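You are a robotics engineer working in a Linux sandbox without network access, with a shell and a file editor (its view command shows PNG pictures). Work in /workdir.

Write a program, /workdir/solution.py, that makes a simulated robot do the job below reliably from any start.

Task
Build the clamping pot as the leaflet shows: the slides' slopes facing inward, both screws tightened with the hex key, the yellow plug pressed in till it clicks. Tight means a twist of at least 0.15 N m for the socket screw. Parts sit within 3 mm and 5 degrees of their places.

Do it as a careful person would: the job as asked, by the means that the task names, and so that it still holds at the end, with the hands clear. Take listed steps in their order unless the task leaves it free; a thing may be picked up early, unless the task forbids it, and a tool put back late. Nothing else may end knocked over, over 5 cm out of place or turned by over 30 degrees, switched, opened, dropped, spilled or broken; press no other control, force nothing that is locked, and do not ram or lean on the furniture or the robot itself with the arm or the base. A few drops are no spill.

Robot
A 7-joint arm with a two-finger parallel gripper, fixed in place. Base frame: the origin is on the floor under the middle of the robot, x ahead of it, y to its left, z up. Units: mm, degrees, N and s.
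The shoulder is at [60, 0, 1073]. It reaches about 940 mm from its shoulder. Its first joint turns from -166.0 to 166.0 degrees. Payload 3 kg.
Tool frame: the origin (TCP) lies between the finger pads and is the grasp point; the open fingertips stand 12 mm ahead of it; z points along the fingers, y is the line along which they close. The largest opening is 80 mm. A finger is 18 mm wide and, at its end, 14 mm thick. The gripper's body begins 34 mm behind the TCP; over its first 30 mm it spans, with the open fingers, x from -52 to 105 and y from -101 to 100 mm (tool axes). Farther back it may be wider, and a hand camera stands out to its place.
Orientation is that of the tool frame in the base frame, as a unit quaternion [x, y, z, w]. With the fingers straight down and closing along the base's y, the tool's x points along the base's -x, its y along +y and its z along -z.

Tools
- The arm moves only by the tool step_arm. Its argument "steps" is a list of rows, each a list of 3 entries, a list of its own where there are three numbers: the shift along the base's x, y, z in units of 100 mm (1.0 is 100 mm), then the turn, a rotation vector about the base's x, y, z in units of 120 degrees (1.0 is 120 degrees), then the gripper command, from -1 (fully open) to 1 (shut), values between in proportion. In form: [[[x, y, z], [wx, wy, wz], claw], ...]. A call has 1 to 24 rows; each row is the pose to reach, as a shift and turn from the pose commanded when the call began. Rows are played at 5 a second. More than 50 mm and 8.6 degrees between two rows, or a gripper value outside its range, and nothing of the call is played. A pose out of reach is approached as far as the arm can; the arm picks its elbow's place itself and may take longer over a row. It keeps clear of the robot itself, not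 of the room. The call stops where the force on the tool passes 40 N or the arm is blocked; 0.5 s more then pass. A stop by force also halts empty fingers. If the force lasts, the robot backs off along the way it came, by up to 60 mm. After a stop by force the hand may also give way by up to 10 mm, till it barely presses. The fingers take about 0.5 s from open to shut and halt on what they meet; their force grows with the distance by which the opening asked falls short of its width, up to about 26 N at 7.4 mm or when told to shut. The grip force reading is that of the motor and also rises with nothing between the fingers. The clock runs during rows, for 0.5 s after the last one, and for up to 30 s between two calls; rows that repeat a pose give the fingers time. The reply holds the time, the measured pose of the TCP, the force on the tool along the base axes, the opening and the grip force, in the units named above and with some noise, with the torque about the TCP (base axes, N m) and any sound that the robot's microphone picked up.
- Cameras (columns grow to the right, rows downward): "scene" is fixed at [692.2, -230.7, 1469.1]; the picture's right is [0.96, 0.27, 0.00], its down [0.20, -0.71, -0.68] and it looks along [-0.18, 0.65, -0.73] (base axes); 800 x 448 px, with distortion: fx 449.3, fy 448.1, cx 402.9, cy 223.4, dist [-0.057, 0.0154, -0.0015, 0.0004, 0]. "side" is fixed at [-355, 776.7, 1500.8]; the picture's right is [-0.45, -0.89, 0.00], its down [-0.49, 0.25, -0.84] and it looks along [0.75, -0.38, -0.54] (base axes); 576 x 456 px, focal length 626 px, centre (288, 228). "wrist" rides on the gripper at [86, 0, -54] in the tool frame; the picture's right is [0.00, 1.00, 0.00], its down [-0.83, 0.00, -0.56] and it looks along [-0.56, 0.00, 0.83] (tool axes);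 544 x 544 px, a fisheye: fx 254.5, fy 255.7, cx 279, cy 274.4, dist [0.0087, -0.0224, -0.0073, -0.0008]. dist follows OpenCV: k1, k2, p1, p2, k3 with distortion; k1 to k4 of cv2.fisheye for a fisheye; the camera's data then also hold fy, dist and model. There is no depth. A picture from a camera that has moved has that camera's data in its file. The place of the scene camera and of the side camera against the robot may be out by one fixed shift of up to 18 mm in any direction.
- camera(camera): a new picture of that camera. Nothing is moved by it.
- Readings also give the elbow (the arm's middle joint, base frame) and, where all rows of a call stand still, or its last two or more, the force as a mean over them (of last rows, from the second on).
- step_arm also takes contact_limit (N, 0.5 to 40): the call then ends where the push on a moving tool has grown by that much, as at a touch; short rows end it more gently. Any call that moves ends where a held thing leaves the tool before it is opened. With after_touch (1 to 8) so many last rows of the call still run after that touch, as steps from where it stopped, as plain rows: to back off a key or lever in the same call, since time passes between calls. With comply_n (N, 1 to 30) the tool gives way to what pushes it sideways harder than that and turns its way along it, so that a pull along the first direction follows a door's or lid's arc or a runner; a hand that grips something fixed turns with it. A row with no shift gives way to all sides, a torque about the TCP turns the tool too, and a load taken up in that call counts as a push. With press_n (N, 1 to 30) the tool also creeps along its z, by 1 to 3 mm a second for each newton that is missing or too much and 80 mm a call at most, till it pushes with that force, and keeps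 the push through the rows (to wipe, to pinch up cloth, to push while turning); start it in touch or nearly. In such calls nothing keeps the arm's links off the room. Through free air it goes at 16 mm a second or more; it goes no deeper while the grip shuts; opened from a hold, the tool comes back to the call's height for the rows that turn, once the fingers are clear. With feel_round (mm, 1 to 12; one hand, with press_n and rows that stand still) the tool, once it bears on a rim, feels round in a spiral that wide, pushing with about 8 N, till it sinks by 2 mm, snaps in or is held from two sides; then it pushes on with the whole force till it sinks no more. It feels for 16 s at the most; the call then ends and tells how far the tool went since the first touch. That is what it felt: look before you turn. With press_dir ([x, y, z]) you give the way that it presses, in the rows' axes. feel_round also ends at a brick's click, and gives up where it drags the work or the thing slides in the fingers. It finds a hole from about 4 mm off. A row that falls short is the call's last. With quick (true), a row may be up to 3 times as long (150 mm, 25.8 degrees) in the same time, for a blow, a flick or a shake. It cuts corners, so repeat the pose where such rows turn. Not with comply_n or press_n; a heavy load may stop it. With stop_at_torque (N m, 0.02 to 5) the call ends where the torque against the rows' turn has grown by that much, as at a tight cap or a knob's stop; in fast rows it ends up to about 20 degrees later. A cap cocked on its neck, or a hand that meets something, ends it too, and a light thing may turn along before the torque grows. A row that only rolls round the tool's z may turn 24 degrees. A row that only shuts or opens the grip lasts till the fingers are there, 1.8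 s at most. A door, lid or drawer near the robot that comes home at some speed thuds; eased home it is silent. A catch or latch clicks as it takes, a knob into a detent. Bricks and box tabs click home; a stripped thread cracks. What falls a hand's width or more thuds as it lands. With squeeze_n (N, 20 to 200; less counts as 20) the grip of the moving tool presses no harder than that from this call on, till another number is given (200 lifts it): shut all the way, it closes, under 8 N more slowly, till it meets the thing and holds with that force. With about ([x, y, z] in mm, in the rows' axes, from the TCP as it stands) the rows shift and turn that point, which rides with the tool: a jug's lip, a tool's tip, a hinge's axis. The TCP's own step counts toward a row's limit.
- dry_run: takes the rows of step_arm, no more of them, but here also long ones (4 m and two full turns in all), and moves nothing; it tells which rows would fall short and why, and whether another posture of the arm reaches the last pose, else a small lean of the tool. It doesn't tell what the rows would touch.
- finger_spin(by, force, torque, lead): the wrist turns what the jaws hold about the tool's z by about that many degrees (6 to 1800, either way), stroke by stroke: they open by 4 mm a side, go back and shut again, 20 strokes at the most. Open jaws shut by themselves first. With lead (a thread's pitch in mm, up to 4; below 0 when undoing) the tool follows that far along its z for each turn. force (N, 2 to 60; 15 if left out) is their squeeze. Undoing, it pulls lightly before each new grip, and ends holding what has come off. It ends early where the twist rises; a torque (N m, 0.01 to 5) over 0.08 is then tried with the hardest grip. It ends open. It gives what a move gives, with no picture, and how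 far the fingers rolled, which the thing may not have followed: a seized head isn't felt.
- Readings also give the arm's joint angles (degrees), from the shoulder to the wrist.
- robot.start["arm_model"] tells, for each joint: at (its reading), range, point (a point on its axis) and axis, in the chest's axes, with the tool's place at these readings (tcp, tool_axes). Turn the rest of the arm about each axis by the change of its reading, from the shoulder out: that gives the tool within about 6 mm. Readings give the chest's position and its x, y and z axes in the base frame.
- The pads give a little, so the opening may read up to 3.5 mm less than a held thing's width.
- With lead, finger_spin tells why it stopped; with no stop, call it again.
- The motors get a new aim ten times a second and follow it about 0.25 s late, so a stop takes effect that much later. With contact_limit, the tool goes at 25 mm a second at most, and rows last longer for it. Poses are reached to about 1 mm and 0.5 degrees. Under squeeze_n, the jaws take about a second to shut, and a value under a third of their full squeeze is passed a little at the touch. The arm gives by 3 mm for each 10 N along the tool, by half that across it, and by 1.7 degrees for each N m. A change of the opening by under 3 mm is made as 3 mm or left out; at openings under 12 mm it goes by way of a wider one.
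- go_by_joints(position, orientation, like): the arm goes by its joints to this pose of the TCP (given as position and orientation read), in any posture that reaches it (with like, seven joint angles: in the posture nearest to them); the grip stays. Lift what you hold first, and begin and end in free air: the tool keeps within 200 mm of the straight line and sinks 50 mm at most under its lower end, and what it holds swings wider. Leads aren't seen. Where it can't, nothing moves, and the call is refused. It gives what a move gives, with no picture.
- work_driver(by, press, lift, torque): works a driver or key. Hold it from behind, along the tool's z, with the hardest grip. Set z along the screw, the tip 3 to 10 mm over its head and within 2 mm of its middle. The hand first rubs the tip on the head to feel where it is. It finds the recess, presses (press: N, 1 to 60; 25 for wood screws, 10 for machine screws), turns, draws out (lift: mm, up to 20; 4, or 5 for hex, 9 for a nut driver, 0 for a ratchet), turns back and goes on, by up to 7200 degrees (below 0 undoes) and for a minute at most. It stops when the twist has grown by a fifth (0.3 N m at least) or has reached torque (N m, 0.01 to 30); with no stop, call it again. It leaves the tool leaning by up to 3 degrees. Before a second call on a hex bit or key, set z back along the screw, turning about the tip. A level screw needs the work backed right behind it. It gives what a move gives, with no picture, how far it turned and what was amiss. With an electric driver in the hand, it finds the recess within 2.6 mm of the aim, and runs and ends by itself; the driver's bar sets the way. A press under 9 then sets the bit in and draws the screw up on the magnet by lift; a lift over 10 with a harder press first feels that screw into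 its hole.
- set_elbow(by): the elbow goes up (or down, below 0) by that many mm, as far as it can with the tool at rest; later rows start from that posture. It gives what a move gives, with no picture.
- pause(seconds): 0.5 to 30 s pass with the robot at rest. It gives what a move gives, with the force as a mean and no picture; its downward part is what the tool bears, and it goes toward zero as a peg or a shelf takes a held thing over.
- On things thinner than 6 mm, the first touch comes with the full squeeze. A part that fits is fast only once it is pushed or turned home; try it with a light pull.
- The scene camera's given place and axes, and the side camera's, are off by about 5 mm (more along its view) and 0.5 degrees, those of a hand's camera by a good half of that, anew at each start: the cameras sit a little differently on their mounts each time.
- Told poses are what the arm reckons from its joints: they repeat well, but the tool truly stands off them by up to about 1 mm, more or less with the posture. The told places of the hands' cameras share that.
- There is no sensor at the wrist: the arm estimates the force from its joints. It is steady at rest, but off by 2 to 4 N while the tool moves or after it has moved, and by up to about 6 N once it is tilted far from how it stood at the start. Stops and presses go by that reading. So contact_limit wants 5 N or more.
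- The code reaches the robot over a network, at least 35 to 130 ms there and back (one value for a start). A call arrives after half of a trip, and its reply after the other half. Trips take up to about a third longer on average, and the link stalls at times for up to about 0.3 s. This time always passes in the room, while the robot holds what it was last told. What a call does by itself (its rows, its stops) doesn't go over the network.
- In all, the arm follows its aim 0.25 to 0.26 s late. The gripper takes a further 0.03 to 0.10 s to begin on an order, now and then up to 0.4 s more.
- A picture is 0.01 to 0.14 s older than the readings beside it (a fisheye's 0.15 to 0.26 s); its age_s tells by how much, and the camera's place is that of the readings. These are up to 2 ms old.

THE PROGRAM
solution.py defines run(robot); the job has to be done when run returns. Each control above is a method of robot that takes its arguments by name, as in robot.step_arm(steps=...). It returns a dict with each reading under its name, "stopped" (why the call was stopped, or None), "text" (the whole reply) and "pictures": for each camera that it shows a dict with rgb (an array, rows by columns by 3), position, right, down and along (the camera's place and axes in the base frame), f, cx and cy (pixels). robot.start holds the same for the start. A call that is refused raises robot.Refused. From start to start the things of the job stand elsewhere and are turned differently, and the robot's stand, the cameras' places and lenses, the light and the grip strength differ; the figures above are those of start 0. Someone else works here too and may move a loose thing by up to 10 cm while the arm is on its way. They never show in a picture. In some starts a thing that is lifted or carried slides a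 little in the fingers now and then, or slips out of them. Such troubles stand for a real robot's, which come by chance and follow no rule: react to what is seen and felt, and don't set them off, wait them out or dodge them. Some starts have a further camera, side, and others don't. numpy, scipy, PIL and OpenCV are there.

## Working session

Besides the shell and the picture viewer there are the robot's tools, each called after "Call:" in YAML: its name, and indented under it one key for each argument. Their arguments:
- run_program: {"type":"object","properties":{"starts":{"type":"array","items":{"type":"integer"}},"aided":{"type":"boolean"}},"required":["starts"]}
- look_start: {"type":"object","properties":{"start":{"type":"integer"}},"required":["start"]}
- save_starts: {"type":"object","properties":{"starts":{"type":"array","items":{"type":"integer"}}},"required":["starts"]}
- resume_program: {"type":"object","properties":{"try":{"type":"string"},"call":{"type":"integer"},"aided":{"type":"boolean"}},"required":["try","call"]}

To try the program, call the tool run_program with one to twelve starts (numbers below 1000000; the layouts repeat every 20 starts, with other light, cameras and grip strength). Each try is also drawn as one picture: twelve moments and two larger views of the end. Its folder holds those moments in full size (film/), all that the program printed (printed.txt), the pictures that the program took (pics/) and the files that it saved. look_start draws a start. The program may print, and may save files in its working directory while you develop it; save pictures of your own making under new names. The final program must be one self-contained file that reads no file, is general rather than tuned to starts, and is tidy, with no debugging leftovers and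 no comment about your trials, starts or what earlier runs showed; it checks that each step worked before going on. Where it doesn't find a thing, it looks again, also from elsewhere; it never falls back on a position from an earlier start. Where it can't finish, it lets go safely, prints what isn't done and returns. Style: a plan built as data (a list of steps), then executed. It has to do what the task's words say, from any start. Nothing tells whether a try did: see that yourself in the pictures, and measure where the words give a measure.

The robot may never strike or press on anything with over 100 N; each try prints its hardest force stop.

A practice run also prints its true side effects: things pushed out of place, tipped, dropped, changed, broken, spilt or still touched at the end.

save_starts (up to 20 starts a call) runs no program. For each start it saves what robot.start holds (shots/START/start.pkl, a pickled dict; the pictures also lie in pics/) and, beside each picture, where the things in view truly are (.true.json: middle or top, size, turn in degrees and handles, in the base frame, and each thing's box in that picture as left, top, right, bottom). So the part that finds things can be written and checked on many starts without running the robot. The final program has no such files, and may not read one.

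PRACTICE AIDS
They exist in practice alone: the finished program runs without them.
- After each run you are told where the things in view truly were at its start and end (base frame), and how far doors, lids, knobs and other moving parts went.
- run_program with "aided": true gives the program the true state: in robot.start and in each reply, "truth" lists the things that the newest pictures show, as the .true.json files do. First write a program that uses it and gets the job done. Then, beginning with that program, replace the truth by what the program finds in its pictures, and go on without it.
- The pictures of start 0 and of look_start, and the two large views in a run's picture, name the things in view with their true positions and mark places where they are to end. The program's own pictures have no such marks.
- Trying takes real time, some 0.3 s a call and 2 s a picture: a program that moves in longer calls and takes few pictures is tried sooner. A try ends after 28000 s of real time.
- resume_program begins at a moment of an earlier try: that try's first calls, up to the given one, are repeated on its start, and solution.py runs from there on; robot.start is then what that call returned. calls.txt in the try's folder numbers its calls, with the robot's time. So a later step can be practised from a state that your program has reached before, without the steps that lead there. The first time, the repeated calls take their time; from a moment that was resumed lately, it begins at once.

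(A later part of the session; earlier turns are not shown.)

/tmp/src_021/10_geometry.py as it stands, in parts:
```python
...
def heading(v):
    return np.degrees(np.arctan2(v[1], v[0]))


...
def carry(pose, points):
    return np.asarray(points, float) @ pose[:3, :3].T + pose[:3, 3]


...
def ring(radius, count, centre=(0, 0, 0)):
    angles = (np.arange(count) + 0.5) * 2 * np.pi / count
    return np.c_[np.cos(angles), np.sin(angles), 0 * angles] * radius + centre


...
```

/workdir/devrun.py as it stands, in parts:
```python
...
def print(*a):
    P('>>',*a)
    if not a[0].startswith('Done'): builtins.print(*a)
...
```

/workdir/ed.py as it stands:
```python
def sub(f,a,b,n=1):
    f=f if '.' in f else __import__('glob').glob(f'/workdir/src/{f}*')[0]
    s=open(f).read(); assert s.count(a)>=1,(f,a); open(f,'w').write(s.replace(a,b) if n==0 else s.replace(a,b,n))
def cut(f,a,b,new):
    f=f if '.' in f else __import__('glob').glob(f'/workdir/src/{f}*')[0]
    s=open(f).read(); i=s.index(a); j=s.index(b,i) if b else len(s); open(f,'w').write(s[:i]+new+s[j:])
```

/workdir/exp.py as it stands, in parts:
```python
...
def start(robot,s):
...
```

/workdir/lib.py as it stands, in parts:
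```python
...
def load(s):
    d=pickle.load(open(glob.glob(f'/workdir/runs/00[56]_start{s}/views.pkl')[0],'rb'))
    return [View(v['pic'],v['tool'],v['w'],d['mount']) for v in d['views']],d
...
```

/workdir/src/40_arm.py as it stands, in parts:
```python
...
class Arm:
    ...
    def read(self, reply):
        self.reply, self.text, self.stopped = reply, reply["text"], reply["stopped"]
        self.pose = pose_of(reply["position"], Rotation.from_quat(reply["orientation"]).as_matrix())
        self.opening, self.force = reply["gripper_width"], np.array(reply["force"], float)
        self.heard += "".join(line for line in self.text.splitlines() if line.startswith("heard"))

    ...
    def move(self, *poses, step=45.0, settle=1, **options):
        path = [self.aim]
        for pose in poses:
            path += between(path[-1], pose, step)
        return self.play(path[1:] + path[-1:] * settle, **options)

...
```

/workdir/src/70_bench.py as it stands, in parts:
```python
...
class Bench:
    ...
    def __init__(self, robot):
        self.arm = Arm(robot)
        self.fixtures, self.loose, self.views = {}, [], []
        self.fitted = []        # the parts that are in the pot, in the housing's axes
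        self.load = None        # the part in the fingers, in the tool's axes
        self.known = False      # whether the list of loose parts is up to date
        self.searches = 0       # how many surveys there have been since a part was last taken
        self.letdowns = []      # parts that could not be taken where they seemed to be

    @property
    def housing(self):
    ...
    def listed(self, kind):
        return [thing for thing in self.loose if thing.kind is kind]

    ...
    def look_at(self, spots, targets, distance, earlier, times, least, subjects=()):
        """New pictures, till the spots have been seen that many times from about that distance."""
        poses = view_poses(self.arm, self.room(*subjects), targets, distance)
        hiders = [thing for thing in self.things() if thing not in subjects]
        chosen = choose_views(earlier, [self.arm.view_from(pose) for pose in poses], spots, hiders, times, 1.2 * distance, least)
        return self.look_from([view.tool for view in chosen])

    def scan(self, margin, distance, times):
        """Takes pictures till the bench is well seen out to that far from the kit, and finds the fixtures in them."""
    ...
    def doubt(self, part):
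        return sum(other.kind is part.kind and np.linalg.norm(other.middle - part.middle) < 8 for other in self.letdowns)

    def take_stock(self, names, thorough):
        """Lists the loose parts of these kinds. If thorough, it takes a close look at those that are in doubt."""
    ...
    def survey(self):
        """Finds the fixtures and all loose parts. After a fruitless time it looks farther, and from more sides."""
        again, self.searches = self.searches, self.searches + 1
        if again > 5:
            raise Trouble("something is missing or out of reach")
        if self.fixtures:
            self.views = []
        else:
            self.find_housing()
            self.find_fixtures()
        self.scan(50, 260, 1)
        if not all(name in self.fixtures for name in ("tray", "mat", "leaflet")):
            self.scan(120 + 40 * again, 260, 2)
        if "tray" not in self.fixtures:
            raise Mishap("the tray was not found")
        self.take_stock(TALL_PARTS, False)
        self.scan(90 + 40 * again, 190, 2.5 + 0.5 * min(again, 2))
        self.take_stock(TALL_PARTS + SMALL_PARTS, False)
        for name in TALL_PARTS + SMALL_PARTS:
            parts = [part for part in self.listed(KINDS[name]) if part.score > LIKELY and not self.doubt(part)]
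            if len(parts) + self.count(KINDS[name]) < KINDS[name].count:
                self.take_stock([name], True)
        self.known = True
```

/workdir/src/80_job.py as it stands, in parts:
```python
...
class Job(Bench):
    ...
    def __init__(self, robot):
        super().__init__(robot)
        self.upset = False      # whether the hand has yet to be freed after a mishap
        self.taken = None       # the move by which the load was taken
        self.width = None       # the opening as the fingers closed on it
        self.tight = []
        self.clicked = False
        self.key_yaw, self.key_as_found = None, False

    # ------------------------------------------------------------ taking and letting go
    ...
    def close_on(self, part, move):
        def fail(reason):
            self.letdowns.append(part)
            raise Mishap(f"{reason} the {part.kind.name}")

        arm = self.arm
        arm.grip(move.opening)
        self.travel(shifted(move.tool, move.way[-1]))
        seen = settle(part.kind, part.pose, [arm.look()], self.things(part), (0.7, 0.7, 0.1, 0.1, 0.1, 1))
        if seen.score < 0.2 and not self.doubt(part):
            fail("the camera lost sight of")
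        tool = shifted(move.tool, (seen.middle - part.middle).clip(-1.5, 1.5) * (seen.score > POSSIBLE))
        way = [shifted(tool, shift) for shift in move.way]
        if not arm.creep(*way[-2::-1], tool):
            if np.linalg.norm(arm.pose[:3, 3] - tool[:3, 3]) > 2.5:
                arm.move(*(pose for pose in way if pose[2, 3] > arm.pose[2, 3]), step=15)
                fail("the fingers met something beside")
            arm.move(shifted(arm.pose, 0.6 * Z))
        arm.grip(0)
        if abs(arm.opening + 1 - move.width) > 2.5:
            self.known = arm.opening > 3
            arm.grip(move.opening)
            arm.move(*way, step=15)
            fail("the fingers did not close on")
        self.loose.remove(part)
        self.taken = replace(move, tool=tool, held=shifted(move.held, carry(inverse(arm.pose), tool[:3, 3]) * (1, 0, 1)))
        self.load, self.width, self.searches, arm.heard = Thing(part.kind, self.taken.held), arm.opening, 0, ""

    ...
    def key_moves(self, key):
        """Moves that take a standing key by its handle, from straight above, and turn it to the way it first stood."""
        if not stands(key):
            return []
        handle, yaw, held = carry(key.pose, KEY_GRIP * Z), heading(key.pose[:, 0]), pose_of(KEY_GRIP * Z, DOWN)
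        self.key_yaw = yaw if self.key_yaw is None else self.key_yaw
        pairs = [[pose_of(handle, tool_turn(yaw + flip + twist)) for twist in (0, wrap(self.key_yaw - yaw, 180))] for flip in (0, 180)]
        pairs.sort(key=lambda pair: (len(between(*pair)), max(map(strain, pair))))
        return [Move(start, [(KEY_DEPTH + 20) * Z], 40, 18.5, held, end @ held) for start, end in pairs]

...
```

```bash
cd /workdir && python3 - <<'E'
from ed import *
sub('70','''        self.letdowns = []      # parts that could not be taken where they seemed to be
''','''        self.letdowns = []      # parts that could not be taken where they seemed to be
        self.key_yaw = None     # the heading of the key's handle when it was first seen standing
''')
sub('70','''        self.take_stock(TALL_PARTS, False)
        self.scan(90''','''        handle = carry(self.fixtures["tray"].pose @ KINDS["key"].nests[0], KEY_GRIP * Z)
        self.views += self.look_at(ring(25, 6, handle + 9 * Z), [handle], 200, self.views, 2.5, 0.5)
        self.take_stock(TALL_PARTS, False)
        self.scan(90''')
sub('70','''                self.take_stock([name], True)
        self.known = True
''','''                self.take_stock([name], True)
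        for key in filter(stands, self.listed(KINDS["key"])):
            self.note_key(key)
        self.known = True

    def note_key(self, key):
        if self.key_yaw is None:
            self.key_yaw = heading(key.pose[:, 0])
''')
sub('80','''        self.key_yaw, self.key_as_found = None, False
''','''        self.key_as_found = False
''')
sub('80','''        self.key_yaw = yaw if self.key_yaw is None else self.key_yaw
''','''        self.note_key(key)
''')
sub('80','''                arm.move(*(pose for pose in way if pose[2, 3] > arm.pose[2, 3]), step=15)
''','''                self.known = self.doubt(part) != 1
                arm.move(*(pose for pose in way if pose[2, 3] > arm.pose[2, 3]), step=15)
''')
E
cat runs/02[2478]_start*/dev.txt | grep -o "heard[^F]*" | cut -c1-60 | sort | uniq -c | sort -rn | head; cat runs/028_start111/driver.txt | cut -c1-300 | head -60
```

```text
     43 heard: snap 
      3 heard: thud 
t: 1088.2
position: [428.3, 386.2, 912.7]
orientation: [0.411, 0.912, 0.005, -0.001]
force: [-0.3, -0.4, -1.9]
moment: [0.1, 0.19, -0.12]
gripper_width: 17.6
gripper_force: 36.7
joint angles: [58.1, 11.0, -11.8, 130.7, 4.2, 38.1, 91.8]
elbow: [147.9, 110.0, 1368.0]
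chest position: [-0.0, -0.0, 1073.0]
chest axes: [[1.0, 0.0, 0.0], [0.0, 1.0, 0.0], [0.0, 0.0, 1.0]]
turned: 442.0
----
t: 1149.1
position: [429.8, 386.4, 911.4]
orientation: [0.275, 0.962, 0.002, -0.006]
force: [-0.3, -0.3, -2.6]
moment: [0.11, -0.02, -0.11]
gripper_width: 17.6
gripper_force: 36.9
joint angles: [51.1, 11.4, -4.9, 129.9, 2.7, 38.9, 76.1]
elbow: [154.9, 107.0, 1366.9]
chest position: [-0.0, -0.0, 1073.0]
chest axes: [[1.0, 0.0, 0.0], [0.0, 1.0, 0.0], [0.0, 0.0, 1.0]]
turned: 454.0
----
t: 1209.3
position: [429.6, 386.0, 908.7]
orientation: [0.324, 0.946, 0.002, -0.006]
force: [-0.9, 0.0, -1.9]
moment: [0.06, 0.04, -0.19]
gripper_width: 17.6
gripper_force: 36.9
joint angles: [46.4, 11.6, -0.2, 130.1, 1.2, 38.4, 83.0]
elbow: [160.0, 103.9, 1366.0]
chest position: [-0.0, -0.0, 1073.0]
chest axes: [[1.0, 0.0, 0.0], [0.0, 1.0, 0.0], [0.0, 0.0, 1.0]]
turned: 544.0
----
t: 1250.3
position: [429.6, 386.8, 902.1]
orientation: [0.998, 0.065, 0.008, -0.001]
force: [-0.6, -1.2, 0.9]
moment: [0.07, -0.08, 0.01]
gripper_width: 17.6
gripper_force: 37.4
joint angles: [13.9, 14.4, 32.2, 130.5, -13.4, 37.2, -131.6]
elbow: [192.0, 77.9, 1362.0]
chest position: [-0.0, -0.0, 1073.0]
chest axes: [[1.0, 0.0, 0.0], [0.0, 1.0, 0.0], [0.0, 0.0, 1.0]]
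turned: 127.0
stopped: the twist has grown
----
t: 1325.6
position: [429.7, 476.8, 916.7]
orientation: [0.35, 0.937, 0.005, -0.008]
force: [-1.3, -2.0, -0.8]
moment: [0.2, -0.04, -0.12]
gripper_width: 17.6
gripper_force: 36.6
```

```bash
cd /workdir && awk 'length>120 {print FILENAME":"FNR": "length}' src/*.py | wc -l; awk 'length>120 {print substr(FILENAME,5,2)":"FNR":"$0}' src/*.py; cat src/*.py > /tmp/all.py; python3 - <<'E'
import re,ast,collections
s=open('/tmp/all.py').read(); t=ast.parse(s)
words=collections.Counter(re.findall(r'[A-Za-z_]\w*',s))
names=set()
for n in ast.walk(t):
    if isinstance(n,(ast.FunctionDef,ast.ClassDef)): names.add(n.name)
    if isinstance(n,ast.Name) and isinstance(n.ctx,ast.Store): names.add(n.id)
    if isinstance(n,ast.Attribute) and isinstance(n.ctx,ast.Store): names.add(n.attr)
    if isinstance(n,ast.arg): names.add(n.arg)
print([n for n in names if words[n]<2])
E
python3 -m pyflakes /tmp/all.py 2>&1 | head; python3 - <<'E'
import pickle,glob
print({(tuple(round(x) for x in pickle.load(open(f,'rb'))['chest position'])) for f in glob.glob('/workdir/shots/*/start.pkl')})
E
```

```text
64
10:210:        self.bodies = [(carry(thing.pose, solid.corners), solid.planes[:, :3] @ thing.pose[:3, :3].T, thing.pose[:3, :3].T)
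20:104:    return Shape().body([(*(r * level(a))[:2], z) for r, z in ((110, -155), (150, -210), (110, -265)) for a in range(-90, 91, 30)])
20:146:    rests: list = ()        # the ways it can lie, the handiest first: what points down, and what turn it takes to look the same
20:207:         pinches=[Pinch(X, 6.5, patch(KEY, [0], [0], [34, 62])), Pinch(Z, 18, patch(KEY, [19, 30], [-5, 5], [KEY_GRIP]))]),
20:217:         pinches=[Pinch(Y, 16, patch(SPRING, [0], [0], [-9, 9])), Pinch(Z, 20.5, patch(SPRING, [-7, 7], [-7, 7], [0]))]),
30:44:        return inside & (np.linalg.norm(pixels - self.centre, axis=-1) < size[0] / 2 - border) if self.fisheye else inside
30:86:    return (light - cv2.morphologyEx(light, cv2.MORPH_OPEN, cv2.getStructuringElement(cv2.MORPH_ELLIPSE, (19, 19)))) / (light + 0.3)
30:203:    hiders = [[thing for thing in things if thing.shape.hides(thing.pose, corners, view.eye, 4).any()] for view in views]
40:35:    return max(stretch - 708, 330 - stretch, 2 * (LEAST_BEND - bend), YAW_RANGE[0] - yaw + bearing, yaw - bearing - YAW_RANGE[1])
40:42:    count = int(np.ceil(max(1e-3, np.linalg.norm(shift) / step, (np.linalg.norm(lean1 - lean0) + abs(yaw1 - yaw0)) / 8)))
40:69:            last = min((change[3:] + extra * unit(change[3:]) for extra in (0, -360)), key=lambda way: np.linalg.norm(way - last))
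50:40:    pairs = [(min(s, t), upright((a + b) / 2, heading(b - a) - 45)) for (s, a), (t, b) in itertools.combinations(rings, 2)
50:107:        if abs(np.linalg.norm(second - first) - np.linalg.norm(span)) < 20 and carry(inverse(pose), housing[:3, 3])[1] < 0:
50:145:    sides = [edge([foot + (top - foot) * share + way for share in (0.3, 0.5, 0.7, 0.85)], way) for way in (-3.8 * side, 3.8 * side)]
50:168:    yield [(points[index], [(X, yaws[lying[:, index[0], index[1]].argmax()])]) for index in peaks(lying.max(0) * free, 0.2, 12 / step)]
50:195:                yield [kind.resting(down, np.r_[place[:2], height], yaw) for down, yaw in ways], grid(np.zeros(3), 10, 1.25).reshape(-1, 3)
50:202:    outlines = [view.project(np.array([carry(pose, solid.corners) for pose in poses])) - centre for solid in kind.painted.solids]
50:208:            cv2.fillConvexPoly(inside, cv2.convexHull(((pixels[index] / cell + cells / 2) * 16).astype(np.int32)), 1, shift=4)
50:220:    """The share of the outlines of coloured shapes, where they show, with more of the colour just inside than just outside."""
50:224:        steps.append(sample(view.mask(colour), pixels - 2.5 * normals) - sample(view.mask(colour), pixels + 2.5 * normals))
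50:232:        if len(chosen) < 4 and np.linalg.norm(view.eye - point) < near and view.shows(point + ring(3, 4), things, -1).all() \
50:244:        swung = [pose @ pose_of(kind.middle, turn(X * angle)) @ pose_of(-kind.middle) for angle in np.arange(-21, 22, 1.5)]
50:256:    """Of these poses, each with the best of the shifts, those that suit the colours best; with a score, and the views to use."""
50:258:    views = best_views(views, middle + Z * 0.3 * np.ptp(kind.painted.corners @ poses[0][2, :3]), things, 250 + 6 * kind.radius)
50:263:        if len(chosen) < min(most, 2 + len(poses) // 24) and scores[index].max() >= scores.max() - 0.2 * abs(scores.max()) \
50:283:    turned = min(max(angle_between((thing.pose @ twin)[:3, axis], other.pose[:3, axis]) for axis in axes) for twin in kind.twins)
50:293:        if promise > 0.2 and len(sure) < kind.count and not any(overlap(Thing(kind, poses[0]), thing) for thing in sure):
50:308:    axes = [level(137.5 * i) * np.sqrt(1 - z * z) + Z * z for i, z in enumerate(np.linspace(-1, 1, int(41253 / step ** 2)))]
50:309:    rotations = [swing(Z, axis) @ turn(Z * spin) for axis in axes for spin in np.arange(0, 360 / len(kind.twins) - 4, step)]
60:41:    """Of the candidate views, the few with which each spot is seen that many times, from near and from different sides."""
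65:12:MARGINS = ((1, 0.6, np.inf), (2, 0.6, 1.0), (2, 2.0, 0.25), (4, 0.6, 0.5), (7, 0.6, 0.2))      # sideways, upward, cost if less
65:13:LOW_CORNERS = np.vstack([box((97,), (-16, 16), (-46,)), box((-52,), (-22, 22), (-49,)), box((-21, 21), (-102, 102), (-34,))])
65:26:    palm = np.vstack([box(np.linspace(-21, 21, 7), (0,), (-34,)), box((-21, 21), (0,), (-42, -50)), box((-32, -42, -52), (0,), (-49,))])
65:60:                found.append(Hold(pinch.width, rotation, places[good], 0.4 * (best / covered[good]) ** 0.8 + 0.3 * off_centre))
65:103:            self.maps[centre] = np.dstack([cv2.dilate(tops, (disc(side) > 0).astype(np.uint8)) + up for side, up, _ in MARGINS])
65:114:        costs = np.where((tips[..., 2:] < np.maximum(self.ground(tips), floor)).any(1), [cost for *_, cost in MARGINS], 0).sum(1)
65:121:        found, floor, most_roll = [], part.corners[:, 2].min() + part.kind.sill, 0.5 if skews in (ASKEW, CROSSWISE) else 0.2
65:125:            for (yaw, roll), (gap, extra) in itertools.product(skews, GAPS) if suits(hold, pose, MOST_LEAN, most_roll) else ():
65:127:                turned = pose_of(part.middle, turn(Z * yaw + np.cross(closing, Z) * roll)) @ pose_of(-part.middle) @ pose
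65:133:        """Shifts by which the hand gets from the tool pose into the open with the part: straight up, or along the fingers."""
65:137:            if all(hand_clearance(self.room, shifted(tool, a), b - a, opening, 0.5) >= 0.5 for a, b in zip(stops, stops[1:])) \
65:146:            puts = [put for goal in goals if suits(hold, goal, most_lean) for put in self.reach(hold, goal, hold.width + RELEASE)]
65:188:            yield from filter(leads_on, (move for move in moves if not alike(Thing(part.kind, move.settled), part, 15, 25)))
65:199:        return Thing(kind, shifted(part.pose, Z * (Thing(kind, flat).corners[:, 2].min() + 1.5 - part.corners[:, 2].min())))
65:203:    return [tipped(0 * Z).pose] + [tipped(tip).pose for tip in tips if tipped(1.25 * tip).middle[2] > tipped(1.15 * tip).middle[2]]
70:64:            return abs(np.linalg.norm(place - SHOULDER) - 600) - 3 * np.linalg.norm(place - centre) + max(ahead, 6 * ahead - 5 * front)
70:69:        places = [place for radius in (150, 190) for place in ring(radius, 24, centre) if 0 < (centre - place) @ back < front + 30]
70:112:        for yaw, tilt, distance in ((0, 0, 165), (-85, 5, 165), (-85, 30, 165), (0, -20, 200), (85, 5, 165), (85, 30, 165)):
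70:146:        chosen = choose_views(earlier, [self.arm.view_from(pose) for pose in poses], spots, hiders, times, 1.2 * distance, least)
70:191:        return sum(other.kind is part.kind and np.linalg.norm(other.middle - part.middle) < 8 for other in self.letdowns)
80:17:HEAD_TOP, TIGHT_TIP, PLUG_TOP = 32.0, 25.5, 43.5        # above the housing: a loose screw, the key in a tight one, the plug
80:86:        self.taken = replace(move, tool=tool, held=shifted(move.held, carry(inverse(arm.pose), tool[:3, 3]) * (1, 0, 1)))
80:102:        """Creeps through the poses with the load, going on from wherever it touches. Returns whether it came to the last."""
80:162:        """The housing's or the tray's pose as the view shows it, which takes out the error of the arm's present posture."""
80:167:        for spread, windows in (((1, 1, 0.5, 0.1, 0.1, 0.4), (3, 2, 1.5)), ((5, 5, 0.5, 0.1, 0.1, 3), (12, 8, 5, 3, 2, 1.5))):
80:179:            return [base @ shifted(seat, away * outward(seat) + up * Z) @ inverse(self.load.pose) for away, up in fitting.lead]
80:191:            goals, places = [shifted(base @ seat, drop) for seat in seats], self.free_places(part)[:2 + self.doubt(part)]
80:211:        seats = [seat for seat in fitting.seats if not any(alike(Thing(kind, seat), part, 5, 180) for part in self.fitted if part.kind is kind)]
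80:231:        pairs = [[pose_of(handle, tool_turn(yaw + flip + twist)) for twist in (0, wrap(self.key_yaw - yaw, 180))] for flip in (0, 180)]
80:240:        return self.load is not None and self.load.kind is KINDS["key"] or any(self.doubt(key) < 3 for key in self.fallen_keys())
80:251:            steps = sample(view.mask("black"), pixels - 1.5 * normals) - sample(view.mask("black"), pixels + 1.5 * normals)
80:253:            return end.sum() / max(6, len(end)) * min(ramp(side.sum() / max(6, len(side)), 0.05, 0.25) for side in sides)
90:17:KEY_UP = Fitting(KINDS["key"], KINDS["key"].nests[::4], [(0, KEY_DEPTH + 10), (0, 18)], 55, slack=8, feel=5, base="tray")
90:30:    return Step(title, lambda job: job.fit_part(fitting), lambda job: job.count(kind) == kind.count, 15 + 8 * kind.count)
['run', '__post_init__']
python3.13: No module named pyflakes
{(0, 0, 1073)}
```

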